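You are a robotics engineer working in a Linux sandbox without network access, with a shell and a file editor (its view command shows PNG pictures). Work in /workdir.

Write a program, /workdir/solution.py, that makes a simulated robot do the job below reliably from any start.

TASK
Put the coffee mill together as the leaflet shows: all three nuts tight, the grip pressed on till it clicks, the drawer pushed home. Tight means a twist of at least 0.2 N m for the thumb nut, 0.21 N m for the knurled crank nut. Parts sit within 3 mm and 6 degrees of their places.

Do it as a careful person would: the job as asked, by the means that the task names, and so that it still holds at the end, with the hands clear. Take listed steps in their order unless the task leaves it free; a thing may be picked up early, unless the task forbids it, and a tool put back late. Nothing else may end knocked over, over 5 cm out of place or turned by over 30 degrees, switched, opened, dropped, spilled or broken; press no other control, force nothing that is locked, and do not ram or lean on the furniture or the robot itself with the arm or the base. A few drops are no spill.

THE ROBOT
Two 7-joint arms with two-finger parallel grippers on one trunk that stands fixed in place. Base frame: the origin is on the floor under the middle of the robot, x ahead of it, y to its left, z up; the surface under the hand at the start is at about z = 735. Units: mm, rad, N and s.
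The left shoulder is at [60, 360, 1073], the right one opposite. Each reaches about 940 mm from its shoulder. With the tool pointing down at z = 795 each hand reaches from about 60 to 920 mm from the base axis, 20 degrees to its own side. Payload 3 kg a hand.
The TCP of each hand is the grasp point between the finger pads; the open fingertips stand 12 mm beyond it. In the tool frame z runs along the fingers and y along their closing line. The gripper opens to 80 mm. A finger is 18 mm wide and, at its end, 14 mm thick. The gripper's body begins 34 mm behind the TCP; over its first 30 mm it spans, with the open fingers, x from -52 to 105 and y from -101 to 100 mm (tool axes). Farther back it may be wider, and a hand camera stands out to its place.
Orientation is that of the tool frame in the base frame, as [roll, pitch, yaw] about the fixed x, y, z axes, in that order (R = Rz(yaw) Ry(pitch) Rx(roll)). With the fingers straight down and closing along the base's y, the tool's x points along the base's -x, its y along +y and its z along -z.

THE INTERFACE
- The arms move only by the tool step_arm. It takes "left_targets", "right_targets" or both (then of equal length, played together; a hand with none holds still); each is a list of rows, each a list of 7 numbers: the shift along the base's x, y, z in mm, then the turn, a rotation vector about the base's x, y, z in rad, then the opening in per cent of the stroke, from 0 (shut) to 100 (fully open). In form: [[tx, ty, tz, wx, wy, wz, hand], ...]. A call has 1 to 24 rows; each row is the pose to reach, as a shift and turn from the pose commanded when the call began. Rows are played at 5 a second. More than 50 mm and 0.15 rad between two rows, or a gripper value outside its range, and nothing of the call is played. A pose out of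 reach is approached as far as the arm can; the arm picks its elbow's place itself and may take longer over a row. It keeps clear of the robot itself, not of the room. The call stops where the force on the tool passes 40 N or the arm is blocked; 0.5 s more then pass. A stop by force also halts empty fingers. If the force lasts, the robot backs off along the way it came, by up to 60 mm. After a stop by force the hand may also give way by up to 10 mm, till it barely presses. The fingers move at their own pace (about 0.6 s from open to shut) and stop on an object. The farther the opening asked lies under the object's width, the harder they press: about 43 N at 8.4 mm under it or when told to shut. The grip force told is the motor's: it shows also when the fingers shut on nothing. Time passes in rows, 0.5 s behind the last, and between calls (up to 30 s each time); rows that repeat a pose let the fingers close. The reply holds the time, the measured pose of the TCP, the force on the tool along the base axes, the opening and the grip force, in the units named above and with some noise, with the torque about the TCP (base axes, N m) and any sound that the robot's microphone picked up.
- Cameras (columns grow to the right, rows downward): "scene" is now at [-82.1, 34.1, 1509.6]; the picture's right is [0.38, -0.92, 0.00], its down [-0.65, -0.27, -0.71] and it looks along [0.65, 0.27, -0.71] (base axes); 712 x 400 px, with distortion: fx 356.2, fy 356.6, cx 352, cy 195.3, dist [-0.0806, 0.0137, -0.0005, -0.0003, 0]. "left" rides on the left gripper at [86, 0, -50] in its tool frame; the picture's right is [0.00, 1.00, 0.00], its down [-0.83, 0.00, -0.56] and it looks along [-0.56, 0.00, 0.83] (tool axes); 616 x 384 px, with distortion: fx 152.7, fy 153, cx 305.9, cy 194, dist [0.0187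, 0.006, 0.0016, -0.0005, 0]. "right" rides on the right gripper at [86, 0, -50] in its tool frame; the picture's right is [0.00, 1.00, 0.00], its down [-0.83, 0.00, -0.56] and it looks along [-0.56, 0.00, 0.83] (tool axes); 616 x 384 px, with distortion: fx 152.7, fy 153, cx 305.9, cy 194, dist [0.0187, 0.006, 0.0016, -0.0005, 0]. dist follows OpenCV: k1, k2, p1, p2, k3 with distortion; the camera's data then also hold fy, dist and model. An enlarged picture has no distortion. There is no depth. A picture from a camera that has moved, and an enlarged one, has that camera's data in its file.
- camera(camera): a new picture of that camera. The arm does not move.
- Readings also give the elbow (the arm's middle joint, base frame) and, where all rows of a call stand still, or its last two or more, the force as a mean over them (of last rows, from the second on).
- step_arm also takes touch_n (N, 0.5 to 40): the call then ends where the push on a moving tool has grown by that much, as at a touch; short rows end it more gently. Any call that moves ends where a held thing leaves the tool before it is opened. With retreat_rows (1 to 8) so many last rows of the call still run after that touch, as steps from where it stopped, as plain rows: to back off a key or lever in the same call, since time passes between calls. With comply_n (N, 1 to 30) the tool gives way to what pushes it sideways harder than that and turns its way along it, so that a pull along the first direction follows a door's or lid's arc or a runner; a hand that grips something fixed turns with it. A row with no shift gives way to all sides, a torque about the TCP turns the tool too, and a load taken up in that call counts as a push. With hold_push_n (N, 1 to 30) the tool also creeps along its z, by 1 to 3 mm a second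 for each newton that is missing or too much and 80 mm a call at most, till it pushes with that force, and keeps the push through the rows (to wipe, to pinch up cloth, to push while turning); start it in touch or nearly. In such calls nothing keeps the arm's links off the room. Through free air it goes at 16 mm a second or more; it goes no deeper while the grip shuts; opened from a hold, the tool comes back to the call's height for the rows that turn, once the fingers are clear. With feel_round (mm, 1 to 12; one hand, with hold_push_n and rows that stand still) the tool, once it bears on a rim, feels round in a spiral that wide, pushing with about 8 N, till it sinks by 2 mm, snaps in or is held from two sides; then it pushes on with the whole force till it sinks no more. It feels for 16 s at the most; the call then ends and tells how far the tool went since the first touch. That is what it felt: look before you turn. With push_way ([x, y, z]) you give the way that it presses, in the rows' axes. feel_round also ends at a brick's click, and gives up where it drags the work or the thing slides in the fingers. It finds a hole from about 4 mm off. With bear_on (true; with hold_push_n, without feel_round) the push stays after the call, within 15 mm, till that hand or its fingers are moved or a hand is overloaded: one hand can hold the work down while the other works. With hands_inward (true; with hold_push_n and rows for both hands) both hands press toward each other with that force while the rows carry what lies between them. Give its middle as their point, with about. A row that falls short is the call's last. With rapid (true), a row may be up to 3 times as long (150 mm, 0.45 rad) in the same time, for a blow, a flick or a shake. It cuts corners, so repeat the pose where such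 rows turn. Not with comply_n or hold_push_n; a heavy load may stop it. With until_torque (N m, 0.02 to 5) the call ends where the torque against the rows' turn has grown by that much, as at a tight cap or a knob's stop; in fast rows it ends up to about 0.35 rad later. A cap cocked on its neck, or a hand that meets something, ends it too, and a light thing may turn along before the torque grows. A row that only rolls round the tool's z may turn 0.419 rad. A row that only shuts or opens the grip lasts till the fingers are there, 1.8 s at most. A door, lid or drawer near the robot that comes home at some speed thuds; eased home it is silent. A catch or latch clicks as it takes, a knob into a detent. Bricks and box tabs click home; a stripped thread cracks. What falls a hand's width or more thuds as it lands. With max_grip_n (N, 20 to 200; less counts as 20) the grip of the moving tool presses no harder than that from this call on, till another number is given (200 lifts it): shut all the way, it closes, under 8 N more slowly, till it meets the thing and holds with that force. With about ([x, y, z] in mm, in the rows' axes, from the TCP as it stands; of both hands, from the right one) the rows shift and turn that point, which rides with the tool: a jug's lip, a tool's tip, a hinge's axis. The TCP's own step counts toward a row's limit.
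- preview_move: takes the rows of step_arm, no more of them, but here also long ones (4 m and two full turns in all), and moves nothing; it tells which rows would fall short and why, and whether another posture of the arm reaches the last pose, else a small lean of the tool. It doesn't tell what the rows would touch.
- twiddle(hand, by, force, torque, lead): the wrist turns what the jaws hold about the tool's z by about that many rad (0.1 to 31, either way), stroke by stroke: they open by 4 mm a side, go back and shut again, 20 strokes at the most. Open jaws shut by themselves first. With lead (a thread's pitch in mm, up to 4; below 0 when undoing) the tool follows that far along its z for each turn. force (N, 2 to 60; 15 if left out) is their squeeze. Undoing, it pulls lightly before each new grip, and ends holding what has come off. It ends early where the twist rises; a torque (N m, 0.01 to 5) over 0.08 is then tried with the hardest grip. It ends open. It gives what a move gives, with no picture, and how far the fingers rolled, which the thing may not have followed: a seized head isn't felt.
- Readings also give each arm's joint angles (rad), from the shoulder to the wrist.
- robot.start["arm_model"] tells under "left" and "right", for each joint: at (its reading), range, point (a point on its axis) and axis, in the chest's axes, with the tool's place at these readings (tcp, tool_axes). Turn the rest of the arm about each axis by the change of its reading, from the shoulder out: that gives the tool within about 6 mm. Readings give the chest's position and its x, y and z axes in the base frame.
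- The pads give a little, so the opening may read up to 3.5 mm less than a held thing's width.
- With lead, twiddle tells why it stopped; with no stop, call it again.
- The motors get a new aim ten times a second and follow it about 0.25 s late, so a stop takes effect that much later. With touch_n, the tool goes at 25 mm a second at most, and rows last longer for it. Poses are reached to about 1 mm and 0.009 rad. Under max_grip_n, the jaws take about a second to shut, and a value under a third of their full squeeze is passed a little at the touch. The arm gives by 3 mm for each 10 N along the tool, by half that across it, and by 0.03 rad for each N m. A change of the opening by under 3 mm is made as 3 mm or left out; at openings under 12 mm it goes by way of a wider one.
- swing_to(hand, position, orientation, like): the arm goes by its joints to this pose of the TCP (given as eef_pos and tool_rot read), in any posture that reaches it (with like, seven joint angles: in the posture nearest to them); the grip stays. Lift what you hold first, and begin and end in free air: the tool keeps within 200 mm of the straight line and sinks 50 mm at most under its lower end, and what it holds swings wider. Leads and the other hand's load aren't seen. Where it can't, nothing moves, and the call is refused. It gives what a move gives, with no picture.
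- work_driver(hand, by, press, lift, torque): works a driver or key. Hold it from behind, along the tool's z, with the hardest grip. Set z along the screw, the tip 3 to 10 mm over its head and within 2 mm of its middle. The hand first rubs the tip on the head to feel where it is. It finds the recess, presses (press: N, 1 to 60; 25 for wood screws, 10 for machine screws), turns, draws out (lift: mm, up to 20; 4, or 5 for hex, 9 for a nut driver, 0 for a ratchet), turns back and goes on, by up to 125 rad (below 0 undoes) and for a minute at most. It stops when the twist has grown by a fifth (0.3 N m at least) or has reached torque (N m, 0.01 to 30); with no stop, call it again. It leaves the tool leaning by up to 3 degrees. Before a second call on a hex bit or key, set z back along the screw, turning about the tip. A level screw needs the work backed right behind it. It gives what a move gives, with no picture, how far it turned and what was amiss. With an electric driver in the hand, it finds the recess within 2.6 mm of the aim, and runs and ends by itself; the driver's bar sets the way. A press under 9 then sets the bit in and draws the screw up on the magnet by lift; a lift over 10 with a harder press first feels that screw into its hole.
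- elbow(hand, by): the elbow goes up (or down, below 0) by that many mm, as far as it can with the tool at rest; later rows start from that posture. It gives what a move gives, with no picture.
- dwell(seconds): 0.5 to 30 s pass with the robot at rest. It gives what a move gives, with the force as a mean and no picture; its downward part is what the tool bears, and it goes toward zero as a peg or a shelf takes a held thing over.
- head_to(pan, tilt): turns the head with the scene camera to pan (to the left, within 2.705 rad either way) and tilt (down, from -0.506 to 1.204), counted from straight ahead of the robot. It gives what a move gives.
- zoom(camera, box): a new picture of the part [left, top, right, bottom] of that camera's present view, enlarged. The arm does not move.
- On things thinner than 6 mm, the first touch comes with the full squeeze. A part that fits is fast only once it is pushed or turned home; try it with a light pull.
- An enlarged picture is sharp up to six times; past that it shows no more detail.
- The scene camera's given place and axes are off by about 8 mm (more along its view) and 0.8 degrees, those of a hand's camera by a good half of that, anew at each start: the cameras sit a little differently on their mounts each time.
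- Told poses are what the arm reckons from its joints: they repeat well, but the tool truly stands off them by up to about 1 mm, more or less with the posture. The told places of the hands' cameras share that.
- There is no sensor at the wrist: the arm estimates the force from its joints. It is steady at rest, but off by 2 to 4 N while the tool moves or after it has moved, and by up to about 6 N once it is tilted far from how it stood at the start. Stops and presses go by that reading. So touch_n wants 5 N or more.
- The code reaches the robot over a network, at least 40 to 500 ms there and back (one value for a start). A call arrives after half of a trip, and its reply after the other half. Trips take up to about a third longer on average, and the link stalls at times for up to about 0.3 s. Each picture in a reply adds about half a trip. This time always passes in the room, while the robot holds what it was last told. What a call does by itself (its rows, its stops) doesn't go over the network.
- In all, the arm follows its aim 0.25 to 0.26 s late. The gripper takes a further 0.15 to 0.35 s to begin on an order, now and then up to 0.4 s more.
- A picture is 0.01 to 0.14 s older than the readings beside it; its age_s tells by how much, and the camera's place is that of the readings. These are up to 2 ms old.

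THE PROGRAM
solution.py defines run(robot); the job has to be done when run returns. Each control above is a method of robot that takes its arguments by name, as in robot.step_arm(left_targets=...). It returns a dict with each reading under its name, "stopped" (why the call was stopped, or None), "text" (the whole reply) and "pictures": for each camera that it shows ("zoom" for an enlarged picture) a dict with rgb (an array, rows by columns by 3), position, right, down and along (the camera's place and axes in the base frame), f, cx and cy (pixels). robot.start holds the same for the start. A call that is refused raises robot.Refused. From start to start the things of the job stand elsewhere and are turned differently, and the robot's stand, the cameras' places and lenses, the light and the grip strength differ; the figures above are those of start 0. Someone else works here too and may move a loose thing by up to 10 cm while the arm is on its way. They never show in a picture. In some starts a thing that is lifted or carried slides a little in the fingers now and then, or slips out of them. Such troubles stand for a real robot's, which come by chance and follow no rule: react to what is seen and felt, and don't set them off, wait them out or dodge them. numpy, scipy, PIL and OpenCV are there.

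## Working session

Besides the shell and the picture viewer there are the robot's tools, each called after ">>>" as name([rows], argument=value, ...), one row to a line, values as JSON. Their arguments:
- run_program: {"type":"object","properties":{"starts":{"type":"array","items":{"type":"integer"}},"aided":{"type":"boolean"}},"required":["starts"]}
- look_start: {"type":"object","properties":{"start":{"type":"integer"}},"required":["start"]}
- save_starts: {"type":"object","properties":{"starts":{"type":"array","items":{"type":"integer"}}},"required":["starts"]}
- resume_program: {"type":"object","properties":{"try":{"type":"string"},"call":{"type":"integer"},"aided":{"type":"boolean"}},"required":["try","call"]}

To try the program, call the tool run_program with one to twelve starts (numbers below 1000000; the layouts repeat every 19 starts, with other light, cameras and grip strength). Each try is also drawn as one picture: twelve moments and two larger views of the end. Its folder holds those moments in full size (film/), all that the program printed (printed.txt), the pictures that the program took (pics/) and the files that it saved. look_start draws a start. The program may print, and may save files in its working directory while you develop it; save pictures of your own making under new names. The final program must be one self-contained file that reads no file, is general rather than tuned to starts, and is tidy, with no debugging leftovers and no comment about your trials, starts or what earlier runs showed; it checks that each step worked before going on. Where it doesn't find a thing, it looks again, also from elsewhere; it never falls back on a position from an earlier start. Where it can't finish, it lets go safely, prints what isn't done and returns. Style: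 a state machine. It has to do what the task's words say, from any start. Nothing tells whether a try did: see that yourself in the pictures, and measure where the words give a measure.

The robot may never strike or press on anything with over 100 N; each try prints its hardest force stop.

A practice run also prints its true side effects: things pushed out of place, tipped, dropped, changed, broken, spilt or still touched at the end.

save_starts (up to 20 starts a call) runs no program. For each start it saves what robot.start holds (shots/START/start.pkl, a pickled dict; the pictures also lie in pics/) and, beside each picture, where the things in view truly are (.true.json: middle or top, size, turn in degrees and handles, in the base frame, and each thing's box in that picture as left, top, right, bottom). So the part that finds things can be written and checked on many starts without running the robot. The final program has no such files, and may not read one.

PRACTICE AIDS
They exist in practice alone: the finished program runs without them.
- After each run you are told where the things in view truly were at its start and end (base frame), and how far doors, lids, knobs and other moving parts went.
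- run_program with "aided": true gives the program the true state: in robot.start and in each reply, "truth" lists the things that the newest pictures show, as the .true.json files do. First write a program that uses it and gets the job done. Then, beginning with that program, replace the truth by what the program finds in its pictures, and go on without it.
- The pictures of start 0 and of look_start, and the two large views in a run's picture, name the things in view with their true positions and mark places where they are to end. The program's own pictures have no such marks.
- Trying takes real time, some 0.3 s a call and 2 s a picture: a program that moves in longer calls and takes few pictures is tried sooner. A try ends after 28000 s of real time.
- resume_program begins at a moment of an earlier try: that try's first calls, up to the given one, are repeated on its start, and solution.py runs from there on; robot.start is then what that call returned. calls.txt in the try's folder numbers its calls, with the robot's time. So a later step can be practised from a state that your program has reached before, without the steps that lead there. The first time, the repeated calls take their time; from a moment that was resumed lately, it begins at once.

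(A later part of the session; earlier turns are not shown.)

```bash
cd /workdir && cat src/c_zfind.py src/d_arm.py
```

```text
# ---------------------------------------------------------------- finding things on the table

# The heights of each thing's level edges, and the angle after which it looks the same again.
LEVELS = dict(leaflet=(0, 88), case=(DECK,), drawer=(37.5,), hopper=(45,), bridge=(10,), stand=(BLOCK,),
              crank=(10,), ring=(27,), thumb=(BLOCK,), grip=(24.6,), knurled=(16,))
PERIODS = dict(leaflet=2 * PI, case=PI, drawer=2 * PI, bridge=PI, stand=PI / 2, crank=2 * PI, ring=PI, spindle=PI / 2)
# Bounds on how much lighter, redder and yellower than the table round it a small part looks (logarithms).
TINTS = dict(thumb=((-1.4, -0.15, 0.02), (0.3, 0.24, 3)), knurled=((-5, -1, -1), (-0.4, 0.1, 0.18)),
             grip=((-1.3, 0.08, 0.18), (-0.1, 0.6, 0.8)), ring=((-5, -1, -1), (-0.2, 0.2, 0.25)))
# The tilt at which a round part lies on its side.
LYING = dict(ring=PI / 2, spindle=1.65, hopper=1.19, thumb=PI / 2, knurled=PI / 2, grip=PI / 2)
ON_TABLE = (5, 5, 0.5, 0.003, 0.003, 0.1)
TIPPED = (5, 5, 0.7, 0.04, 0.04, 0.1)
XY = np.eye(3)[:2]


def kind_of(name):
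    return name.rstrip("12")


def tipped(T):
    return tilt_of(T) > 0.3


def grounded(shape, T, level=0.0):
    return raised(T, level - apply(T, shape.skin)[:, 2].min())


def middle_of(shape, T):
    return apply(T, shape.ends.mean(0))


def spins(kind, T):
    """The turns to try for a part whose round body does not show its heading."""
    return [about(T, (0, 0, a)) for a in np.arange(0, PERIODS[kind] if kind in ("ring", "spindle") else 0.01, 0.1)]


def settle(shape, T, views, reaches=(8, 5, 4, 3, 2.5)):
    """Refines the pose of a thing that rests on something level."""
    return refine(shape, T, views, TIPPED if tipped(T) else ON_TABLE, pose(middle_of(shape, T)), reaches)


class Chart:
    """Pictures laid together on level planes over a rectangle of the table; `stations` groups them by viewpoint."""

    CELL = 2.0

    def __init__(self, stations, low, high):
        self.stations, self.views, self.fields = stations, sum(stations, []), {}
        self.cells = np.dstack(np.meshgrid(*[np.arange(a, b, self.CELL) for a, b in zip(low, high)], [TABLE]))
        self.allowed = np.ones(self.cells.shape[:2], bool)

    def table_top(self):
        """The corners of the table's top, as far as it is seen: it lies between the sharpest steps in lightness."""
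        light = np.max([sample(view.image, view.project(self.cells)).sum(2) for view in self.views], 0)
        dim, ends = 0.4 * np.median(light), []
        light[light == 0] = dim
        for strip, places in ((light.T, self.cells[0, :, 0]), (light[:, :light.shape[1] // 2], self.cells[:, 0, 1])):
            profile = np.pad(np.percentile(strip, 70, 1), 3, constant_values=dim)
            steps, half = profile[6:] - profile[:-6], len(places) // 2
            ends.append((places[steps[:half].argmax()] + 10, places[half + steps[half:].argmin()] - 10))
        return np.array(list(product(*ends)))[[0, 1, 3, 2]]

    def explain(self, shape, T):
        """Takes a known thing out of the pictures, and its place out of the search."""
        self.fields = {}
        self.allowed &= inside_by(cv2.convexHull(apply(T, shape.skin)[:, :2].astype(np.float32))[:, 0], self.cells) < -5
        for view in self.views:
            view.blinds.append((shape, T))

    def field(self, level):
        if level not in self.fields:
            size = 2 * np.array(self.cells.shape[1::-1])
            total, count = np.zeros((*size[::-1], 2), np.float32), np.full((*size[::-1], 1), 1e-3, np.float32)
            corner = self.cells[0, 0] + (-self.CELL / 4, -self.CELL / 4, level)
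            plane = np.array([(self.CELL / 2, 0, 0, 0), (0, self.CELL / 2, 0, 0), (*corner, 1)]).T
            for view in self.views:
                image = cv2.warpPerspective(np.dstack([view.rgb, view.unhidden()]), view.matrix @ plane, size,
                                            flags=cv2.INTER_LINEAR | cv2.WARP_INVERSE_MAP)
                seen = cv2.erode(image[..., 3], np.ones((9, 9)))
                x, y, w, h = cv2.boundingRect(seen)
                part = np.s_[y:y + h, x:x + w]
                if w:
                    total[part] += edge_field(image[part][..., :3], 1.4) * seen[part][..., None]
                    count[part] += seen[part][..., None]
            self.fields[level] = cv2.resize(cv2.GaussianBlur(total / count, (0, 0), 1.2), size // 2, interpolation=cv2.INTER_AREA)
        return self.fields[level]

    def match(self, edges, level):
        """For each cell, how well the edges at one level of a part that stands there agree with the pictures."""
        edges = edges[abs(edges[:, 2] - level) < 2.3]
        spots = np.round(edges[:, :2] / self.CELL).astype(int)
        half = abs(spots).max(0)
        stencil = np.zeros((*(2 * half[::-1] + 1), 2), np.float32)
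        np.add.at(stencil, tuple((spots + half).T[::-1]), -doubled(edges[:, 3:5]) / len(edges))
        return sum(cv2.filter2D(self.field(level)[..., k], -1, stencil[..., k], borderType=cv2.BORDER_CONSTANT) for k in (0, 1))

    def peaks(self, score, apart, count):
        score, found = np.where(self.allowed, score, 0), []
        while len(found) < count and score.max() > 0:
            found.append(np.unravel_index(score.argmax(), score.shape))
            score[np.linalg.norm(self.cells - self.cells[found[-1]], axis=2) < apart] = 0
        return found

    def clutter(self, count):
        """The places with the most edges that no known thing explains."""
        density = cv2.GaussianBlur(np.linalg.norm(self.field(8), axis=2) * self.allowed, (0, 0), 5)
        return [self.cells[at] for at in self.peaks(density - 0.07, 35, count)]

    def guesses(self, kind, count):
        """The likeliest poses of an upright thing."""
        shape = SHAPES[kind]
        edges = shape.outline(np.array([0, 0, 1e4]), 1.0)
        edges = edges[abs(edges[:, 5]) < 0.1]
        yaws = np.arange(0, 1e-3 if kind == "ring" else PERIODS.get(kind, 1e-3), 3.6 / abs(shape.ends[:, :2]).max())
        best, turn = np.zeros((2, *self.allowed.shape))
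        for yaw in yaws[np.sin(yaws) < -0.6] if kind == "leaflet" else yaws:
            score = np.prod([self.match(carry(flat(yaw=yaw), edges), level).clip(0) for level in LEVELS[kind]], 0)
            turn, best = np.where(score > best, yaw, turn), np.maximum(best, score)
        return [flat(*self.cells[at], turn[at]) for at in self.peaks(best, min(6 + 0.6 * shape.ends[1, 0], 30), count)]

    def fit(self, kind, T):
        """The likeness and the pose of an upright thing near a guess, from the station that shows it best."""
        shape, fits = SHAPES[kind], [(0.0, T)]
        turns = spins(kind, T)
        if kind == "leaflet":
            T = search(shape, T, self.views, T[:3, :2].T * [[1], [0.1]], 110, 3)[0]
        for station in self.stations:
            views = [view for view in station if view.inside(view.project(apply(T, shape.skin))).mean() > 0.1]
            if views:
                found = settle(shape, search(shape, T, views, XY, 8, 1, turns)[0], views, (4, 3, 2.5))[0]
                fits.append((likeness(shape, found, views) * tinted(kind, found, views), found))
        return max(fits, key=lambda fit: fit[0])

    def find(self, names, count, spots=()):
        """The names and poses of upright things, also tried at these spots; the best fits take their places first."""
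        names, found = list(names), []
        fits = [(*self.fit(kind, T), kind) for kind in dict.fromkeys(map(kind_of, names))
                for T in self.guesses(kind, count) + [flat(*spot) for spot in spots]]
        for score, T, kind in sorted(fits, key=lambda fit: -fit[0]):
            name = next((name for name in names if kind_of(name) == kind), None)
            free = self.allowed.flat[np.linalg.norm(self.cells - middle_of(SHAPES[kind], T), axis=2).argmin()]
            if name and free and score > (0.33 if kind == "leaflet" else 0.5):
                note(f"find {kind} {score:.2f} True", T)
                names.remove(name)
                found.append((name, T))
                self.explain(SHAPES[kind], T)
        return found


def likeness(shape, T, views):
    """The mean agreement of a thing's outline with the pictures' edges; a mere glimpse counts for less."""
    total, count = 0, len(shape.outline(apply(inv(T), views[0].T[:3, 3]), 2.0))
    seen = 0
    for view in views:
        E = view.outline(shape, T, 2.0)
        if len(E):
            total, seen = total + agreement(view, carry(T, E), np.zeros((1, 3)), 1)[0], seen + len(E)
    return total / max(seen, 0.7 * count)


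def resting_poses(kind):
    """The ways in which a part may rest, with its middle over the origin."""
    shape, turns = SHAPES[kind], [np.eye(3)]
    if kind in LYING:
        rolls = PI / 2 + np.linspace(-0.7, 0.7, 5) if kind == "ring" else [0]
        turns += [rot((0, LYING[kind], 0)) @ rot((0, 0, roll)) for roll in rolls] + [rot((PI, 0, 0))] * (kind != "spindle")
    poses = [grounded(shape, pose(turn=turn) @ pose(-shape.ends.mean(0))) for turn in turns]
    return [flat(z=BLOCK)] + poses[1:] if kind == "spindle" else poses


def recognise(kind, spot, views, span, grain):
    """The likeness and the pose of a part that rests near a spot in whatever way."""
    shape, fits = SHAPES[kind], []
    views = [view for view in views if view.inside(view.project(spot), -20)]
    for rest in resting_poses(kind) if views else ():
        period = 2 * PI if abs(rest[2, 2]) < 0.9 else PERIODS.get(kind, 1e-3)
        step = min(1.5 * grain / abs(apply(rest, shape.skin)[:, :2]).max(), 0.2)
        turns = [about(flat(*spot), (0, 0, yaw)) for yaw in np.arange(0, period, step)]
        for start in search(shape, flat(*spot) @ rest, views, XY, span, grain, turns)[:2]:
            T = settle(shape, start, views)[0]
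            fits.append((likeness(shape, T, views) * tinted(kind, T, views), T))
            note(f"recognise {kind} {fits[-1][0]:.2f} {likeness(shape, T, views):.2f} {tint(kind, T, views)} lean {np.degrees(tilt_of(T)):.0f}", T)
    return max(fits, key=lambda fit: fit[0], default=(0, None))


def facing(case, stations):
    """The case's pose, turned round if its label and the drawer's opening prove to lie on its other side."""
    lines = [((x, -WALL, 15), (x, -WALL, 47)) for x in (-29.6, 29.6)] + [((x, -WALL, FLOOR), (x, -30, FLOOR)) for x in (-29.6, 29.6)]
    lines += [((-30, -57.8, z), (30, -57.8, z)) for z in (60, 73)] + [((x, -57.8, 60), (x, -57.8, 73)) for x in (-30, 30)]
    shape, marks, vote = SHAPES["case"], np.vstack([segment(*line, 1.5) for line in lines]), 0
    for views in stations:
        square = unit(apply(inv(case), views[0].T[:3, 3]) - (0, 0, 45))[1]
        T, share = settle(shape, search(shape, case @ flat(yaw=PI * (square > 0)), views, XY, 8, 1)[0], views)
        E = carry(T, marks[~shape.hides(marks[:, :3] - (0, 0.3, 0), apply(inv(T), views[0].T[:3, 3]))])
        for view in views if share > 0.5 and abs(square) > 0.35 else ():
            seen = E[view.inside(view.project(E[:, :3]))]
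            if len(seen):
                vote -= square * (agreement(view, seen, np.zeros((1, 3)), 1)[0] - 0.22 * len(seen))
    if abs(vote) < 6:
        raise Trouble("the case's front cannot be told from its back")
    return case if vote > 0 else case @ flat(yaw=PI)


def colour(P, views):
    """The median colour of the pictures at these points, as logarithms of lightness, redness and yellowness."""
    pixels = np.vstack([np.ones((1, 3))] + [sample(view.image, view.project(P)[None])[0][view.inside(view.project(P))] for view in views])
    red, green, blue = np.log(pixels + 5).T
    return np.median([(red + green + blue) / 3, red - green, green - blue], 1)


def tint(kind, T, views):
    shape = SHAPES[kind]
    middle = middle_of(shape, T)
    ring = [(*middle[:2] + 42 * rot((0, 0, a))[0, :2], apply(T, shape.skin)[:, 2].min()) for a in np.arange(0, 2 * PI, 0.1)]
    return colour(middle + 0.8 * (apply(T, shape.skin) - middle), views) - colour(np.array(ring), views)


def tinted(kind, T, views):
    """Whether what lies at a pose has the colour of that part."""
    if kind not in TINTS:
        return True
    low, high = TINTS[kind]
    found = tint(kind, T, views)
    return bool((found > low).all() and (found < high).all())


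def inside_by(corners, P):
    """How far points lie inside a convex polygon."""
    along = unit(np.roll(corners, -1, 0) - corners)
    inward = np.c_[-along[:, 1], along[:, 0]]
    inward *= np.sign(((corners.mean(0) - corners) * inward).sum(1))[:, None]
    return (P[..., :2] @ inward.T - (corners * inward).sum(1)).min(-1)


# ---------------------------------------------------------------- the arms

UPPER_ARM, FOREARM, WRIST_BACK, WRIST_ASIDE = 326.6, 392.8, 207.0, 88.0
TWIST_MIDDLE, TWIST_RANGE = -0.785, 2.86


def square_to(v, axis):
    return v - (v @ axis) * axis


class Arm:
    def __init__(self, job, side):
        self.job, self.side = job, side
        self.sign = 1 if side == "left" else -1
        start = job.robot.start
        self.lens = View(start["pictures"][side])
        self.shoulder = start["chest position"] + np.array(start["arm_model"][side]["point"][0]) @ start["chest axes"]
        self.mount = inv(self.T) @ self.lens.T
        self.rest = flat(270, self.sign * 650, 1150) @ DOWN
        self.opening = self.width
        self.load, self.calibrated = None, False

    def read(self, name):
        return self.job.reading[f"{self.side}_{name}"]

    @property
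    def T(self):
        return pose(self.read("eef_pos"), Rotation.from_euler("xyz", self.read("tool_rot")).as_matrix())

    @property
    def width(self):
        return self.read("grip_width")

    @property
    def force(self):
        return np.array(self.read("wrist_force"))

    def holds(self):
        return abs(self.width - self.load.width) < 2.5

    def posture(self, T):
        """Elbow, wrist, spare reach, forearm roll and wrist twist (from mid-range) with the elbow up."""
        z, knuckle = T[:3, 2], apply(T, (0, 0, -WRIST_BACK))
        level = unit((knuckle - self.shoulder) * (1, 1, 0))
        hinge = np.cross((0, 0, 1), level)
        out = ahead = unit(np.cross(z, hinge))
        for _ in range(5):
            wrist = knuckle - WRIST_ASIDE * out
            far = np.linalg.norm(wrist - self.shoulder)
            hinge = unit(np.cross((0, 0, 1), wrist - self.shoulder))
            rise = np.arccos(np.clip((UPPER_ARM ** 2 + far ** 2 - FOREARM ** 2) / (2 * UPPER_ARM * far), -1, 1))
            elbow = self.shoulder + rot(-rise * hinge) @ (wrist - self.shoulder) * UPPER_ARM / far
            found = unit(square_to(rot(0.212 * hinge) @ (wrist - elbow), z))
            out = unit(out + found * np.sign(found @ ahead))
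        roll = np.arccos(np.clip(np.cross(out, z) @ hinge, -1, 1))
        twist = wrap(self.sign * np.arctan2(-out @ T[:3, 1], -out @ T[:3, 0]) - TWIST_MIDDLE)
        return elbow, wrist, UPPER_ARM + FOREARM - far, roll, twist

    def bearing(self, T):
        return np.arctan2(T[1, 3] - self.shoulder[1], T[0, 3] - self.shoulder[0])

    def between(self, A, B, pace=45.0, swing=0.14):
        """Poses from A to B that turn the way the wrist can go."""
        yaws = [yaw_of(T @ DOWN) for T in (A, B)]
        leans = [rotvec((flat(yaw=-yaw) @ T @ DOWN)[:3, :3]) for yaw, T in zip(yaws, (A, B))]
        turn = wrap(yaws[1] - yaws[0])
        if abs(turn) > 0.2:
            wanted = self.sign * (self.posture(B)[4] - self.posture(A)[4]) + wrap(self.bearing(B) - self.bearing(A))
            turn += 2 * PI * round((wanted - turn) / (2 * PI))
        angle = abs(turn) + np.linalg.norm(leans[1] - leans[0])
        n = max(1, int(np.ceil(max(np.linalg.norm(B[:3, 3] - A[:3, 3]) / pace, angle / swing))))
        return [flat(*(A[:3, 3] + s * (B[:3, 3] - A[:3, 3])), yaws[0] + s * turn)
                @ pose(turn=rot(leans[0] + s * (leans[1] - leans[0]))) @ DOWN for s in np.arange(1, n + 1) / n]

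    def rows(self, poses, origin):
        return [[float(v) for v in (*(T[:3, 3] - origin[:3, 3]), *rotvec(T[:3, :3] @ origin[:3, :3].T),
                                    np.clip(self.opening / 0.8, 0, 100))] for T in poses]

    def play(self, poses, **options):
        """Runs through the poses; returns why it stopped early, or None."""
        origin = self.T
        for k in range(0, len(poses), 20):
            part = poses[k:k + 20]
            stop = self.job.call("step_arm", **{f"{self.side}_targets": self.rows(part, origin)}, **options)["stopped"]
            if stop:
                return stop
            origin = part[-1]
        return None

    def go(self, *goals, pace=45.0, swing=0.14, rest=0, **options):
        poses = [self.T]
        for goal in goals:
            poses += self.between(poses[-1], goal, pace, swing)
        return self.play(poses[1:] + poses[-1:] * rest, **options)

    def off(self, goal):
        """How far the tool is from a pose, with a degree counted as two mm."""
        error = inv(goal) @ self.T
        return max(np.linalg.norm(error[:3, 3]), 115 * np.linalg.norm(rotvec(error[:3, :3])))

    def move(self, *goals, within=3.0, **options):
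        """A move through free air that has to arrive."""
        stop = self.go(*goals, **options)
        for _ in range(3):
            if stop or not within < self.off(goals[-1]) < 25:
                break
            stop = self.go(goals[-1])
        if stop or self.off(goals[-1]) > max(within, 3):
            raise Trouble(f"the {self.side} arm did not arrive ({stop or 'it fell short'})")

    def jaws(self, opening, **options):
        self.opening = opening
        self.play([self.T], **options)

    def unwind(self):
        """Rolls the open hand about its own axis to the middle part of the wrist's range."""
        twist = self.read("joint angles")[6] - TWIST_MIDDLE
        excess = twist - np.clip(twist, -1.5, 1.5)
        self.play([flat(*self.T[:3, 3], -self.sign * excess * s) @ pose(turn=self.T[:3, :3]) for s in np.linspace(0.1, 1, 10)])

    def zoom(self, middle, size):
        """An enlarged picture round a pixel; `size` is its share of the whole view."""
        half = self.lens.size / 2 * np.clip(size, 1 / 6, 0.99)
        middle = np.clip(middle, half + 0.01, self.lens.size - half - 0.01)
        shot = self.job.call("zoom", camera=self.side, box=[float(v) for v in (*(middle - half), *(middle + half))])
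        return View(shot["pictures"]["zoom"], self.T @ self.mount, [(Solid(*hand_shape(self.width).pieces[:9]), self.T)])

    def picture(self, point, radius):
        """An enlarged picture of what lies within a radius of a point."""
        q = apply(inv(self.T @ self.mount), point)
        ray = q[:2] / q[2]
        k1, k2 = self.lens.dist[:2]
        middle = ray * (1 + k1 * (ray @ ray) + k2 * (ray @ ray) ** 2) * self.lens.f + self.lens.centre
        return self.zoom(middle, self.lens.f[1] * radius * np.hypot(1, ray[1]) / q[2] / (self.lens.size[1] / 2))

    def overlook(self):
        """Four enlarged pictures that together cover the table under the hand."""
        return [self.zoom(self.lens.centre + (right, down), 0.29) for down in (-87, 0) for right in (-82, 82)]

    def calibrate(self):
        """Finds where the camera truly sits, from the look of the open finger pads."""
        pads = pad_edges(self.width - 0.15)

        def outline(view, T):
            return pads[view.inside(view.project(apply(T, pads[:, :3])))]

        for radius, span in ((30, 18), (19, 6)):
            views = [self.picture(apply(self.T, (0, side * (self.width / 2 + 5), 0)), radius) for side in (-1, 1)]
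            for view in views:
                view.T = self.mount
            steps = np.linspace(-span, span, 25)
            shifts = np.stack(np.meshgrid(steps, steps, steps), -1).reshape(-1, 3)
            scores = sum(agreement(view, outline(view, np.eye(4))[::3], shifts, 6) for view in views)
            T, share = snap(outline, pose(shifts[scores.argmax()]), views, [3] * 3 + [0.008] * 3, (10, 7, 5, 3, 2.5, 2.5))
            if share > 0.6:
                self.mount = inv(T) @ self.mount
        return share > 0.6
```

```bash
cd /workdir && cat src/e_plan.py src/f_parts.py src/h_states.py
```

```text
# ---------------------------------------------------------------- room for the hand

def to_segment(P, a, b):
    along = np.clip((P - a) @ (b - a) / ((b - a) @ (b - a)), 0, 1)
    return np.linalg.norm(P - a - along[:, None] * (b - a), axis=1)


def gaps(arm, T, opening, cloud, load=None):
    """The least distance from each piece of the hand, the arm and its load to the points and the table."""
    elbow, wrist = arm.posture(T)[:2]
    pieces = hand_shape(opening).pieces
    local = apply(inv(T), cloud)
    near = local[(abs(local - (25, 0, -75)) < (115, 135, 120)).all(1)]
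    found = [piece.distance(near).min(initial=50) for piece in pieces]
    found += [T[2, 3] - TABLE + min((piece.ends * T[2, :3]).min(0).sum() for piece in pieces)]
    high = cloud[cloud[:, 2] > min(wrist[2], T[2, 3] + 100) - 90]
    for a, b in ((apply(T, (0, 0, -170)), apply(T, (0, 0, -230))), (apply(T, (0, 0, -WRIST_BACK)), wrist), (wrist, elbow)):
        found.append(to_segment(high, a, b).min(initial=200) - 62)
    if load is not None:
        found.append(Box(*SHAPES[load.kind].ends.T).distance(apply(inv(load.held), local)).min(initial=50))
    return np.array(found)


def strain(arm, T):
    """How awkward a pose is for the arm; infinite when it is out of reach."""
    _, _, spare, roll, twist = arm.posture(T)
    if spare < 6 or abs(twist) > TWIST_RANGE - 0.15 - 0.25 * roll or roll > 1.25 or spare > 490:
        return np.inf
    return (max(0, 50 - spare) / 22) ** 2 + (twist / 2.6) ** 4 + (roll / 0.9) ** 2


def trouble_at(arm, T, opening, cloud, least, rises=(0, 45, 100)):
    """The cost of coming down to a pose: strain and tight places."""
    cost = max(strain(arm, raised(T, rise)) for rise in (0, rises[-1]))
    if np.isfinite(cost):
        room = np.min([gaps(arm, raised(T, rise), opening, cloud) for rise in rises], 0)
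        if np.delete(room, -4).min() < least or room[-4] < 0.5:
            return np.inf
        cost += (np.maximum(0, 1 - room / 14) ** 2).sum() * 3
    return cost


def route(arm, goal, cloud):
    """The ends of a level way from over the tool to over a pose, at the lowest height that is clear."""
    start = arm.T
    lowest = TABLE + 175 * (np.linalg.norm((goal - start)[:2, 3]) > 100)
    for height in np.arange(max(start[2, 3], goal[2, 3], lowest), TABLE + 440, 20):
        A, B = raised(start, height - start[2, 3]), raised(goal, height - goal[2, 3])
        room = [gaps(arm, T, max(arm.opening, arm.width), cloud, arm.load).min()
                for T in [A] + arm.between(A, B, 20, 0.15)]
        if min(room) >= min(22, max(6, min(room[0], room[-1]) - 1)):
            return A, B
    raise Trouble("no clear way for the arm")


# ---------------------------------------------------------------- how each part is handled

def hold(x=0.0, y=0.0, z=0.0, yaw=0.0, pitch=0.0, roll=0.0):
    """A pose of the hand in a part's frame; the camera looks along `yaw`, and `pitch` lifts it."""
    return flat(x, y, z, yaw) @ pose(turn=rot((roll, 0, 0)) @ rot((0, pitch, 0))) @ DOWN


class Grasp(NamedTuple):
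    T: np.ndarray
    width: float


class Handling(NamedTuple):
    grasps: list    # those with which the part can be fitted
    carries: list   # further ones, only to move it on the table
    turns: tuple    # the yaws at which it fits its seat
    rise: float     # this far over its seat it is clear of the mill
    drop: float     # this far over its seat it is guided, and may be let go
    deep: float     # the hand takes it down to this far over its seat


ROUND = np.arange(24) * PI / 12
ALONG, ACROSS = (0, PI), (-PI / 2, PI / 2)
PITCHES = (0, -0.45, 0.45, 0.8)


def grasps(width, places, yaws, pitches=(0,)):
    return [Grasp(hold(*place, yaw, pitch), width) for place, yaw, pitch in product(places, yaws, pitches)]


HANDLING = dict(
    ring=Handling(grasps(42, [(0, 0, 21)], ROUND[abs(np.cos(ROUND)) > 0.7]),
                  grasps(42, [(0, 0, 27)], ROUND, PITCHES), ALONG, 19, 8, 5),
    spindle=Handling(grasps(11.5, [(0, 0, 90)], ROUND), [], ROUND[::6], 44, 3.5, -1),
    hopper=Handling([Grasp(flat(yaw=yaw) @ hold(0, side * 42.6, 44.5, 0, 0.5, -side * 0.35), 4.5)
                     for yaw in ROUND for side in (-1, 1)], [], ROUND, 105, 4, 1),
    bridge=Handling(grasps(21.4, [(0, 0, 15)], ALONG),
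                    grasps(21.4, [(x, 0, 15) for x in (-37, 0, 37)], ALONG, PITCHES), ALONG, 60, 14, 7.5),
    thumb=Handling(grasps(26.3, [(0, 0, 16)], ROUND), grasps(26.3, [(0, 0, 16)], ROUND, PITCHES[1:]), ROUND, 15, 7.5, 4.5),
    crank=Handling(grasps(22, [(0, 0, 14.5)], [0]),
                   grasps(22, [(0, 0, 15)], ALONG, PITCHES) + grasps(13, [(x, 0, 15) for x in (30, 60)], ALONG, PITCHES)
                   + grasps(7, [(CRANK_ARM, 0, 26)], ROUND[::2], PITCHES), (0,), 29, 4.5, 0.5),
    knurled=Handling(grasps(29.2, [(0, 0, 16)], ROUND), grasps(29.2, [(0, 0, 16)], ROUND, PITCHES[1:]), ROUND, 18, 10.5, 7),
    grip=Handling(grasps(31.4, [(0, 0, 26)], ROUND, PITCHES[:3]), grasps(31.4, [(0, 0, 24)], ROUND, PITCHES[3:]), ROUND, 23, 14, 10),
    drawer=Handling(grasps(56.6, [(0, 12, 30)], [PI / 2], (-0.2, -0.35)) + grasps(56.6, [(0, 12, 30)], [-PI / 2], (0.55, 0.65, 0.8)),
                    grasps(56.6, [(0, 12, 30), (0, 35, 30)], ACROSS, PITCHES)
                    + grasps(3, [(-26.8, 30, 33), (26.8, 30, 33)], ACROSS, PITCHES[:3])
                    + grasps(3.4, [(0, 89.7, 33)], ALONG, PITCHES[:3]), (0,), 0, 0, 0))

# Where along its axis a round part that has tipped over is gripped, and its width there.
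WAISTS = dict(ring=(29, 42), spindle=(68, 11.5), hopper=(4, 58), thumb=(16, 26.3), knurled=(16, 29.2), grip=(24, 31))

# The leaflet's steps in their order: each part's name, what it sits on, and where.
STEPS = dict(ring=("case", flat(z=66.5)),
             spindle=("case", flat(z=62)),
             hopper=("case", flat(z=DECK)),
             bridge=("case", flat(z=SHOULDER)),
             thumb1=("case", flat(-POST_X, 0, SHOULDER + 10)),
             thumb2=("case", flat(POST_X, 0, SHOULDER + 10)),
             crank=("spindle", flat(z=94.5)),
             knurled=("spindle", flat(z=106.4)),
             grip=("crank", flat(CRANK_ARM, 0, 9)),
             drawer=("case", flat(0, -WALL, FLOOR)))
DRAWER_CLEAR, DRAWER_HELD = 108.0, 58.0
KNOB = (0, -28.6, 20.6)


class Thing:
    def __init__(self, name, T):
        self.name, self.kind, self.T = name, kind_of(name), T
        self.shape, self.handling = SHAPES[self.kind], HANDLING.get(self.kind)
        self.held = self.width = self.share = None
        self.on_mill = self.done = name == "case"
        self.sighted = False

    @property
    def middle(self):
        return middle_of(self.shape, self.T)

    @property
    def cloud(self):
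        return apply(self.T, self.shape.skin)

    def set_on_table(self, tilted):
        """The thing's pose with its middle over the origin, at the table's height."""
        turn = pose(turn=self.T[:3, :3] if tilted else None)
        return grounded(self.shape, turn @ pose(-self.shape.ends.mean(0)), TABLE)

    def turning_grasps(self):
        """Grasps of a tipped part about whose level closing line the hand can turn it up."""
        height, width = WAISTS[self.kind]
        point, axis = np.maximum(apply(self.T, (0, 0, height)), (-np.inf, -np.inf, TABLE + 17)), self.T[:3, 2]
        yaws = ROUND[::2] if axis[2] < -0.7 else np.arctan2(axis[1], axis[0]) + np.array(ALONG)
        return [Grasp(inv(self.T) @ hold(*point, yaw, pitch), width) for yaw, pitch in product(yaws, PITCHES)]


# ---------------------------------------------------------------- the state machine

class State(Enum):
    SURVEY = auto()     # look over the table and find every thing
    CHOOSE = auto()     # take the leaflet's next step and plan it
    FETCH = auto()      # look at the part closely and pick it up
    RELAY = auto()      # set it down so that it can be taken up better
    FIT = auto()        # bring it onto its seat
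    FASTEN = auto()     # tighten it, press it on or push it home
    CHECK = auto()      # see that it sits
    SLIDE = auto()      # slide the mill to where both hands reach it
    ALIGN = auto()      # turn the crank to where the leaflet shows it
    RECOVER = auto()    # get clear after something went wrong
    SEARCH = auto()     # look for a thing that is missing
    FINISH = auto()     # let go and park the arms


class Job(Skills):
    MOST_SETBACKS, MOST_STATES = 14, 250

    def __init__(self, robot):
        super().__init__(robot)
        self.part, self.plan, self.setbacks = None, Plan(np.inf), 0
        self.unfinished = State.SURVEY      # the state to take up again after a setback

    def run(self):
        state = State.SURVEY
        for _ in range(self.MOST_STATES):
            try:
                state = getattr(self, "on_" + state.name.lower())()
            except Trouble as trouble:
                print(f"{state.name.lower()}: {trouble}")
                if isinstance(trouble, Lost):
                    self.miss(trouble.thing)
                self.setbacks += 1
                state = State.RECOVER if self.setbacks < self.MOST_SETBACKS else State.FINISH
            if state is State.FINISH:
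                break
        self.on_finish()

    def miss(self, thing):
        if thing not in self.missing:
            self.missing.append(thing)

    def on_survey(self):
        self.survey(*((480, 0), (540, 60), (430, -60))[self.setbacks % 3])
        self.unfinished = None
        return State.CHOOSE

    def on_choose(self):
        if self.missing:
            return State.SEARCH
        if self.unfinished:
            return self.unfinished
        self.part = next((self.things[name] for name in STEPS if not self.things[name].done), None)
        if self.part is None:
            return State.FINISH
        self.plan = self.make_plan(self.part)
        if self.plan.arm is None:
            raise Lost(self.part, "is out of reach")
        return State.FETCH

    def on_fetch(self):
        _, arm, grasp, _, direct = self.plan
        view, off = self.approach(arm, self.part, grasp)
        if off > 4:
            return State.CHOOSE
        self.pick(arm, self.part, grasp, view)
        return State.FIT if direct else State.RELAY

    def on_relay(self):
        self.unfinished = None
        self.set_down(self.plan.arm, self.plan.goal)
        if tilt_of(self.part.T) > 0.01:
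            self.miss(self.part)
        return State.CHOOSE

    def on_fit(self):
        arm, kind, self.snapped = self.plan.arm, self.part.kind, False
        (self.slide_in if kind == "drawer" else self.lower)(arm, self.plan.goal)
        self.release(arm, 20 if kind == "drawer" else 9)
        self.unfinished = State.FASTEN if kind in ("thumb", "knurled", "grip", "drawer") else State.CHECK
        over_posts = TABLE + 185 - arm.T[2, 3] if kind in ("ring", "spindle") else 0
        arm.move(raised(arm.T, max(45 if kind == "drawer" else 30, over_posts)), pace=12)
        return State.CHOOSE

    def on_fasten(self):
        (_, arm, grasp, seat, _), part = self.plan, self.part
        if part.kind == "drawer":
            self.push_home(arm, part, seat)
        elif part.kind == "grip":
            self.press_on(arm, part, seat, grasp)
        elif part.kind == "thumb":
            self.tighten(arm, part, seat @ flat(yaw=yaw_of(grasp.T @ DOWN)), self.twiddle)
        else:
            helper, spindle = self.other(arm), self.base(part)
            self.sight_crank(arm)
            self.block_crank(helper)
            seat = STEPS[part.name][1] @ flat(yaw=helper.bearing(spindle.T) + PI - yaw_of(spindle.T))
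            self.tighten(arm, part, seat, self.ratchet)
        return State.CHECK

    def on_check(self):
        part, base = self.part, self.base(self.part)
        out, lean = (4, 0.2) if part.kind == "crank" else (2.6, 0.09)
        if self.inspect(self.plan.arm, part, self.plan.goal) > out or tilt_of(part.T) > lean:
            self.unfinished = State.FASTEN if self.unfinished is State.FASTEN else None
            raise Trouble(f"the {part.kind} does not sit")
        turn = wrap(yaw_of(inv(base.T) @ part.T), PI / 2 if part.kind == "spindle" else 2 * PI)
        part.T = base.T @ STEPS[part.name][1] @ flat(yaw=turn)
        part.on_mill = part.done = True
        self.unfinished = dict(thumb2=State.SLIDE, knurled=State.ALIGN, drawer=State.ALIGN).get(part.name)
        return State.CHOOSE

    def on_slide(self):
        shift = self.mill_shift(self.other(self.plan.arm))
        if shift.any():
            self.drag_mill(self.plan.arm, shift)
        else:
            self.unfinished = None
        return State.CHOOSE

    def on_align(self):
        self.free_crank(self.other(self.plan.arm))
        self.plan = Plan(0, min(self.arms, key=lambda arm: np.linalg.norm(arm.shoulder - self.things["case"].middle)))
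        self.align_crank(self.plan.arm)
        self.unfinished = None
        return State.CHOOSE

    def on_recover(self):
        for arm in self.arms:
            if arm.load and not arm.holds():
                arm.load.T = arm.T @ arm.load.held
                self.miss(arm.load)
                arm.load.held = arm.load = self.unfinished = None
        if self.plan.arm:
            self.get_clear(self.plan.arm)
            if self.plan.arm.load:
                self.unfinished = State.FIT if self.plan.direct else State.RELAY
                if self.part.kind != "spindle" and not self.missing and self.way_down(self.plan.arm).arm:
                    self.plan, self.unfinished = self.way_down(self.plan.arm), State.RELAY
        return State.CHOOSE

    def on_search(self):
        thing = self.missing[0]
        seated = thing is self.part and self.unfinished in (State.FASTEN, State.CHECK)
        if not (seated and self.look_again(self.plan.arm, thing, self.plan.goal)):
            if seated:
                self.unfinished = None
            if not self.seek(thing):
                print(f"search: the {thing.kind} is not to be found")
                return State.FINISH
        self.missing.remove(thing)
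        return State.CHOOSE

    def on_finish(self):
        for arm in sorted(self.arms, key=lambda arm: arm is not self.plan.arm) if self.things else ():
            with suppress(Trouble):
                self.get_clear(arm)
                if arm.load and arm.holds() and self.way_down(arm).arm:
                    self.set_down(arm, self.way_down(arm).goal)
            with suppress(Trouble):
                self.park(arm)
        undone = [name for name in STEPS if name not in self.things or not self.things[name].done]
        undone += ["laying the crank along the bridge"] * (self.unfinished is State.ALIGN)
        print("Not done: " + ", ".join(undone) if undone else "The mill is put together.")


def run(robot):
    Job(robot).run()
```

```bash
cd /workdir && sed -n 1,350p src/g_job.py
```

```text
# ---------------------------------------------------------------- planning, looking and handling

IN_HAND = np.array([3, 0.3, 3, 0.02, 0.1, 0.02])
FIXED = (0.15, 0.15, 0.15, 0.002, 0.002, 0.002)
ON_SEAT = (0.7, 0.7, 3, 0.03, 0.03, 0.05)
THREAD_PITCH, STROKE = 1.0, 0.6
THUMB_TWIST, SNUG_TWIST, CRANK_TWIST = 0.32, 0.25, 0.5


class Lost(Trouble):
    """A thing is not where it was thought to be."""

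    def __init__(self, thing, how="is not where it was"):
        super().__init__(f"the {thing.kind} {how}")
        self.thing = thing


class Awry(Trouble):
    """A held part has shifted so far that its pose is not known."""


class Plan(NamedTuple):
    cost: float
    arm: Arm = None
    grasp: Grasp = None
    goal: np.ndarray = None     # the seat, in the frame of what the part sits on, or a place on the table
    direct: bool = True


def best_of(plans):
    return min([Plan(np.inf), *plans], key=lambda plan: plan.cost)


class Skills:
    def __init__(self, robot):
        self.robot, self.reading = robot, robot.start
        self.arms = [Arm(self, "left"), Arm(self, "right")]
        self.things = {}
        self.top, self.missing, self.snapped = None, [], False

    def call(self, name, **arguments):
        try:
            reply = getattr(self.robot, name)(**arguments)
        except self.robot.Refused as refusal:
            raise Trouble(f"the robot refused: {refusal}")
        if "left_eef_pos" in reply:
            self.reading = reply
        self.snapped |= any(line.startswith("heard") and ("snap" in line or "click" in line) for line in reply["text"].splitlines())
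        return reply

    def standing(self, *without):
        """The things whose places are known."""
        return [thing for thing in self.things.values()
                if thing not in without and (thing.on_mill or thing not in self.missing)]

    def cloud(self, *without):
        return np.vstack([thing.cloud for thing in self.standing(*without) if thing.held is None])

    def other(self, arm):
        return self.arms[arm is self.arms[0]]

    def base(self, part):
        return self.things[STEPS[part.name][0]]

    def park(self, arm):
        if arm.off(arm.rest) > 30:
            arm.move(*route(arm, arm.rest, self.cloud()), arm.rest)

    def travel(self, arm, goal):
        """Takes a hand to a pose, coming down slowly; the other arm gets out of the way first."""
        if "helper" not in self.things:
            self.park(self.other(arm))
        arm.move(*route(arm, goal, self.cloud()))
        if arm.T[2, 3] > goal[2, 3] + 1:
            arm.move(goal, pace=12, touch_n=15)

    # ------------------------------------------------------------ planning

    def make_plan(self, part):
        """The best way to fit a part, or else to set it down so that it can be taken up better."""
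        cloud, how, known = self.cloud(part), part.handling, {}

        def cost(arm, T, grasp, wider=15, least=3.0, rises=(0, 45, 100)):
            T, opening = T @ grasp.T, grasp.width + wider
            key = (arm.side, opening, (np.round(T, 2) + 0.0).tobytes())
            if key not in known:
                known[key] = trouble_at(arm, T, opening, cloud, least, rises) + tilt_of(T @ DOWN)
            return known[key]

        def seatings(arm, grasp):
            for turn in ROUND if tipped(part.T) else how.turns:
                seat = STEPS[part.name][1] @ flat(yaw=turn)
                T = self.base(part).T @ seat
                if part.kind == "drawer":
                    yield Plan(cost(arm, T @ flat(y=-DRAWER_CLEAR), grasp)
                               + cost(arm, T @ flat(y=-DRAWER_HELD), grasp, rises=(0, 45)), arm, grasp, seat)
                else:
                    yield Plan(cost(arm, raised(T, max(how.deep, 0) + 3), grasp, 8, 0.2), arm, grasp, seat)

        def rightings(arm, grasp):
            """Ways to set a tipped part down so that it falls upright, or from its head onto its side."""
            for pitch in PITCHES:
                T = grounded(part.shape, hold(pitch=pitch) @ inv(grasp.T), TABLE)
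                T = raised(T, max(0, TABLE + 17 - (T @ grasp.T)[2, 3]))
                miss = abs(tilt_of(T) - LYING[part.kind] * (part.T[2, 2] < -0.7))
                for spot, yaw in product(spots[:3], ROUND[::2]) if miss < 0.4 else ():
                    goal = flat(*spot, 0, yaw) @ T
                    yield Plan(cost(arm, goal, grasp) + 5 * miss, arm, grasp, goal, False)

        def finish(T):
            return best_of(plan._replace(cost=plan.cost + cost(plan.arm, T, plan.grasp)) for plan in endings)

        spots = list(self.free_spots(part, cloud))
        grasps, carries, ways = how.grasps, how.carries, seatings
        if tipped(part.T):
            carries = []
            if part.kind != "hopper" or part.T[2, 2] < -0.7:
                grasps, ways = part.turning_grasps(), seatings if part.kind == "spindle" else rightings
        endings = [plan for plan in (best_of(ways(arm, grasp)) for arm in self.arms for grasp in grasps) if plan.arm]
        best = finish(part.T)
        if best.cost < 9 or not endings or part.kind == "spindle" and not tipped(part.T):
            return best
        takes = [Plan(cost(arm, part.T, grasp) + 3 * (grasp.width < 10), arm, grasp) for arm in self.arms for grasp in grasps + carries]
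        takes = sorted((plan for plan in takes if np.isfinite(plan.cost)), key=lambda plan: plan.cost)[:6]
        relay = Plan(np.inf)
        for spot, yaw in product(spots, ROUND[::2]):
            T = flat(*spot, 0, yaw) @ part.set_on_table(tipped(part.T))
            then = finish(T).cost
            if then < min(relay.cost, best.cost - 3):
                relay = best_of([relay] + [Plan(take.cost + cost(take.arm, T, take.grasp) + then, take.arm, take.grasp, T, False)
                                           for take in takes])
        return relay if relay.arm else best

    def free_spots(self, part, cloud, count=5):
        """Roomy places on the table that lie handy for both arms."""
        (x0, y0), (x1, y1) = self.top.min(0), self.top.max(0)
        spots = np.stack(np.meshgrid(np.arange(x0, x1, 15), np.arange(y0, y1, 15)), -1).reshape(-1, 2)
        radius = np.linalg.norm((part.cloud - part.middle)[:, :2], axis=1).max()
        room = cKDTree(cloud[:, :2]).query(spots)[0] - radius
        tall = cKDTree(cloud[cloud[:, 2] > TABLE + 40, :2]).query(spots)[0]
        edge = inside_by(self.top, spots) - radius
        far = np.max([np.linalg.norm(spots - arm.shoulder[:2], axis=1) for arm in self.arms], 0)
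        score = np.minimum(room, 50) + np.minimum(tall, 130) / 2 + np.minimum(edge, 70) - np.maximum(far, 690) / 3
        score[(room < 15) | (edge < 15)] = -np.inf
        while count and np.isfinite(score.max()):
            spot, count = spots[score.argmax()], count - 1
            score[np.linalg.norm(spots - spot, axis=1) < 80] = -np.inf
            yield spot

    def way_down(self, arm):
        """A plan to put the load out of the hand: the spindle into its block, any other part onto the table."""
        part, cloud = arm.load, self.cloud()
        if part.kind == "spindle":
            places = [raised(self.things["block"].T, BLOCK)]
        else:
            places = [flat(*spot) @ part.set_on_table(tipped(part.T)) for spot in self.free_spots(part, cloud)]
        goals = [about(flat(*middle_of(part.shape, T)), (0, 0, yaw)) @ T for T in places for yaw in ROUND[::2]]
        return best_of(Plan(trouble_at(arm, raised(T, 3) @ inv(part.held), arm.width + 14, cloud, 3), arm, goal=T, direct=False)
                       for T in goals)

    def vantage(self, arms, point, far, earlier=()):
        """Brings a hand's camera to look at a point from that far, by choice not from where it looked earlier."""
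        cloud, plans = self.cloud(), []
        for arm, yaw, pitch in product(arms, ROUND[::2], (0, 0.35)):
            T = hold(*point, yaw, pitch) @ flat(-far / 7, 0, -far)
            eye = (T @ arm.mount)[:3, 3]
            hidden = to_segment(cloud, eye, point + 30 * unit(eye - point)).min() < 15
            stale = sum(max(0, 1 - np.linalg.norm(eye - view.T[:3, 3]) / 250) for view in earlier)
            way = np.linalg.norm((T - arm.T)[:3, 3]) / 400
            plans.append(Plan(trouble_at(arm, T, 80, cloud, 10, (0, 30)) + 4 * hidden + 6 * stale + pitch + way, arm, goal=T))
        _, arm, _, T, _ = best_of(plans)
        if arm:
            arm.opening = arm.opening if arm.load else 80
            self.travel(arm, T)
        return arm

    def mill_shift(self, helper):
        """The shortest free slide over the table that brings the crank's end within the helping hand's reach."""
        case, mounted = self.things["case"], [thing for thing in self.things.values() if thing.on_mill]
        loose, foot = self.cloud(*mounted), Box(*case.shape.ends.T)
        for far, aside in product(range(0, 160, 10), (0, -0.3, 0.3, -0.6, 0.6, -0.9, 0.9)):
            way = -rot((0, 0, helper.bearing(case.T) + aside))[:2, 0]
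            T = flat(*far * way) @ case.T
            if self.crank_stop(helper, T @ STEPS["spindle"][1] @ STEPS["crank"][1]).cost < 3 and (far == 0 or (
                    inside_by(self.top, apply(T, corners_of(foot))).min() > 10
                    and min(foot.distance(apply(inv(flat(*s * way) @ case.T), loose)).min() for s in range(10, far + 1, 10)) > 12)):
                return far * way
        return np.zeros(2)

    def pushing_pose(self, arm, home):
        """The pose, in the drawer's frame, in which the shut fingertips best push on its knob."""
        cloud, found = self.cloud(self.things["drawer"]), []
        for yaw, lean in product(ROUND[abs(np.sin(ROUND)) > 0.6], (0.3, 0.45, 0.6, 0.75, 0.9)):
            T = pose(turn=rot((lean, 0, 0))) @ hold(yaw=yaw)
            tips = apply(T, corners_of(Box(8.5, 12, (0, 11.5))))
            T = pose(KNOB - tips[tips[:, 1] > tips[:, 1].max() - 1].mean(0)) @ T
            found.append(Plan(2 * abs(np.cos(yaw)) + trouble_at(arm, home @ T, 0, cloud, 3, (0,))
                              + trouble_at(arm, home @ flat(y=-DRAWER_HELD - 20) @ T, 0, cloud, 3), arm, goal=T))
        if best_of(found).arm is None:
            raise Trouble("the hand has no room in front of the drawer")
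        return best_of(found).goal

    # ------------------------------------------------------------ looking over the table

    def survey(self, ahead, aside):
        """Finds the table's top and what stands on it, from three stations high over it."""
        camera = camera_pose(self.robot.start["pictures"]["scene"])
        middle = camera[1, 3] + camera[1, 2] * (TABLE - camera[2, 3]) / camera[2, 2]
        main, other = self.arms if middle > 0 else self.arms[::-1]
        stations, wides = [], []
        for arm, offset in ((other, -310), (main, 390), (main, 40)):
            arm.move(raised(arm.T, max(0, TABLE + 350 - arm.T[2, 3])),
                     flat(ahead, middle + main.sign * (offset + aside), TABLE + 350) @ DOWN, rest=1)
            arm.calibrated = arm.calibrated or arm.calibrate()
            stations.append(arm.overlook())
            wides.append([arm.zoom(arm.lens.centre + (0, 50), 0.55)])
            if arm is other:
                arm.move(raised(arm.T, arm.rest[2, 3] - arm.T[2, 3]), arm.rest)
        chart = Chart(stations, (320, middle - 780), (960, middle + 780))
        wide = Chart(wides, (500, middle - 700), (1010, middle + 800))
        self.top = chart.table_top()
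        chart.allowed = inside_by(self.top, chart.cells) > 8
        found = {kind: facing(T, stations) for kind, T in chart.find(["case"], 2)}
        if not found:
            raise Trouble("the case is not to be seen")
        wide.explain(SHAPES["case"], found["case"])
        found.update(wide.find(["leaflet"], 5))
        if "leaflet" not in found:
            raise Trouble("the leaflet is not to be seen")
        chart.explain(SHAPES["leaflet"], found["leaflet"])
        found.update(chart.find(["drawer", "hopper", "bridge", "stand", "crank", "ring"], 3))
        found.update(chart.find(["thumb1", "thumb2", "grip", "knurled"], 5, chart.clutter(5)))
        if "stand" in found:
            found.update(block=found["stand"], spindle=raised(found["stand"], BLOCK))
        self.things = {name: Thing(name, found.get(name, found["case"])) for name in ("case", "leaflet", "block", *STEPS)}
        self.missing = [self.things[name] for name in STEPS if name not in found]

    def seek(self, thing):
        """Looks for a thing, first round its last place and then all over the table; tells whether it was found."""
        arms, earlier = [arm for arm in self.arms if arm.load] or self.arms, []
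        (x0, y0), (x1, y1) = self.top.min(0), self.top.max(0)
        spots = [thing.middle[:2]] * 3 + [self.things["case"].T[:2, 3]] * 2
        for spot in spots + [(0.6 * x0 + 0.4 * x1, y) for y in np.linspace(y0 + 120, y1 - 120, 5)]:
            arm = self.vantage(arms, np.r_[spot, TABLE], 320, earlier)
            if arm:
                views = arm.overlook()
                earlier.append(views[0])
                if self.spot_mill(views) if thing.kind == "case" else self.spot_part(arms, thing, views, np.array(spot)):
                    return True
        return False

    def spot_mill(self, views):
        case, shape = self.things["case"], self.mill()[0]
        starts = search(shape, case.T, views, XY, 120, 3, [about(case.T, (0, 0, a * 0.05)) for a in range(-6, 7)])
        T, share = best_fit(shape, starts[:2], views, ON_TABLE)
        if share > 0.55:
            self.shift_mill(T)
        return share > 0.55

    def spot_part(self, arms, part, views, around):
        """Tries what no known thing explains in these views as the part, and takes a close look at the best fits."""
        chart = Chart([views], around - 260, around + 260)
        chart.allowed = inside_by(self.top, chart.cells) > 12
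        for thing in self.standing(*[self.things["block"]] * (part.kind == "spindle")):
            chart.explain(thing.shape, thing.T)
        reach = np.linalg.norm(np.ptp(part.shape.ends, axis=0)) / 2
        spots = chart.clutter(5) + [middle_of(part.shape, T) * (1, 1, 0) + (0, 0, TABLE)
                                    for T in chart.guesses("stand" if part.kind == "spindle" else part.kind, 2)]
        fits = [recognise(part.kind, spot, views, 12 + reach / 3, 2.5) for spot in spots]
        for score, T in sorted(fits, key=lambda fit: -fit[0])[:3]:
            point = T is not None and middle_of(part.shape, T)
            arm = score > 0.35 and self.vantage(arms, point, 70 + reach)
            if arm:
                score, T = recognise(part.kind, np.r_[point[:2], TABLE], [self.view(arm, point, reach + 22, part)], 14, 1)
                if score > 0.45:
                    part.T, part.sighted = T, True
                    if part.kind == "spindle" and not tipped(T):
                        self.things["block"].T = raised(T, -BLOCK)
                    return True
        return False

    # ------------------------------------------------------------ close looks

    def view(self, arm, point, radius, *subjects):
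        """A close picture round a point, with all that may hide the subjects."""
        view = arm.picture(point, radius)
        if arm.load:
            arm.load.T = arm.T @ arm.load.held
        view.blinds += [(thing.shape, thing.T) for thing in self.standing(*subjects) if np.linalg.norm(thing.T[:2, 3] - point[:2]) < 220]
        return view

    def portrait(self, arm, thing, T):
        ends = thing.shape.ends
        radius = np.linalg.norm(ends[1] - ends[0]) * 0.36 + (32 if thing.kind == "knurled" else 8)
        return self.view(arm, apply(T, ends.mean(0)), radius, thing)

    def locate(self, arm, thing, earlier=()):
        """Measures where a loose thing stands; earlier views of it make that finer."""
        view, shape = self.portrait(arm, thing, thing.T), thing.shape
        turns = spins(thing.kind, thing.T)[:1 if thing.sighted else None]
        T, share = settle(shape, search(shape, thing.T, [view], XY, 4 if earlier else 14, 1, turns)[0], [view])
        if share < 0.45 or not thing.sighted and not tinted(thing.kind, T, [view]):
            raise Lost(thing)
        if earlier and np.linalg.norm((T - thing.T)[:3, 3]) < 1.5:
            T, share = settle(shape, T, [*earlier, view], (4, 3, 2.5))
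        thing.T, thing.sighted = T, True
        return view

    def check_load(self, arm):
        """Measures how the load now lies in the fingers."""
        part = arm.load
        if not arm.holds():
            raise Lost(part, "has left the fingers")
        T = arm.T @ part.held
        view = self.portrait(arm, part, T)
        pivot = arm.T @ pose((0, 0, 5))
        pinched = part.kind == "hopper"
        spread = (3, 0.6, 3, 0.1, 0.1, 0.1) if pinched else IN_HAND
        _, unmoved = refine(part.shape, T, [view], FIXED, pivot, reaches=(2.5, 2.5))
        found, share = refine(part.shape, T, [view], spread, pivot)
        if max(share, unmoved) < 0.85 * part.share:
            others = (-0.1, 0, 0.1) if pinched else (0,)
            turns = [about(pivot, (a, b, c)) for a in others for b in np.arange(-6, 7) * 0.06 for c in others]
            starts = search(part.shape, T, [view], arm.T[:3, [0, 2]].T, 8, 1, turns)[:3]
            found, share = best_fit(part.shape, [found] + starts, [view], spread, pivot)
        if max(share, unmoved) < 0.5 * part.share:
            raise Awry(f"the {part.kind} lies awry in the fingers")
        if share > unmoved + 0.06:
            part.held = inv(arm.T) @ found
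        part.T = arm.T @ part.held

    def mill(self):
        """The shape of the case with the parts that stand still on it, and these things."""
        mounted = [thing for thing in self.things.values() if thing.on_mill and thing.kind not in ("crank", "grip")]
        return Solid(*[Placed(thing.shape, inv(self.things["case"].T) @ thing.T) for thing in mounted]), mounted

    def sight_mill(self, arm, point):
        """Measures where the mill now stands, from a picture that holds its middle and a point."""
        case, (shape, mounted) = self.things["case"], self.mill()
        middle = apply(case.T, (0, 0, DECK))
        view = self.view(arm, (point + middle) / 2, 55 + np.linalg.norm(point - middle) / 3, *mounted)
        spread = (2, 2, 0.25, 0.001, 0.001, 0.03)
        T, share = refine(shape, case.T, [view], spread)
        if share < 0.68:
            starts = search(shape, case.T, [view], XY, 15, 1.5, [about(case.T, (0, 0, a * 0.04)) for a in range(-4, 5)])
            T, share = best_fit(shape, [T] + starts[:2], [view], spread)
        if share < 0.5:
            raise Lost(case)
```

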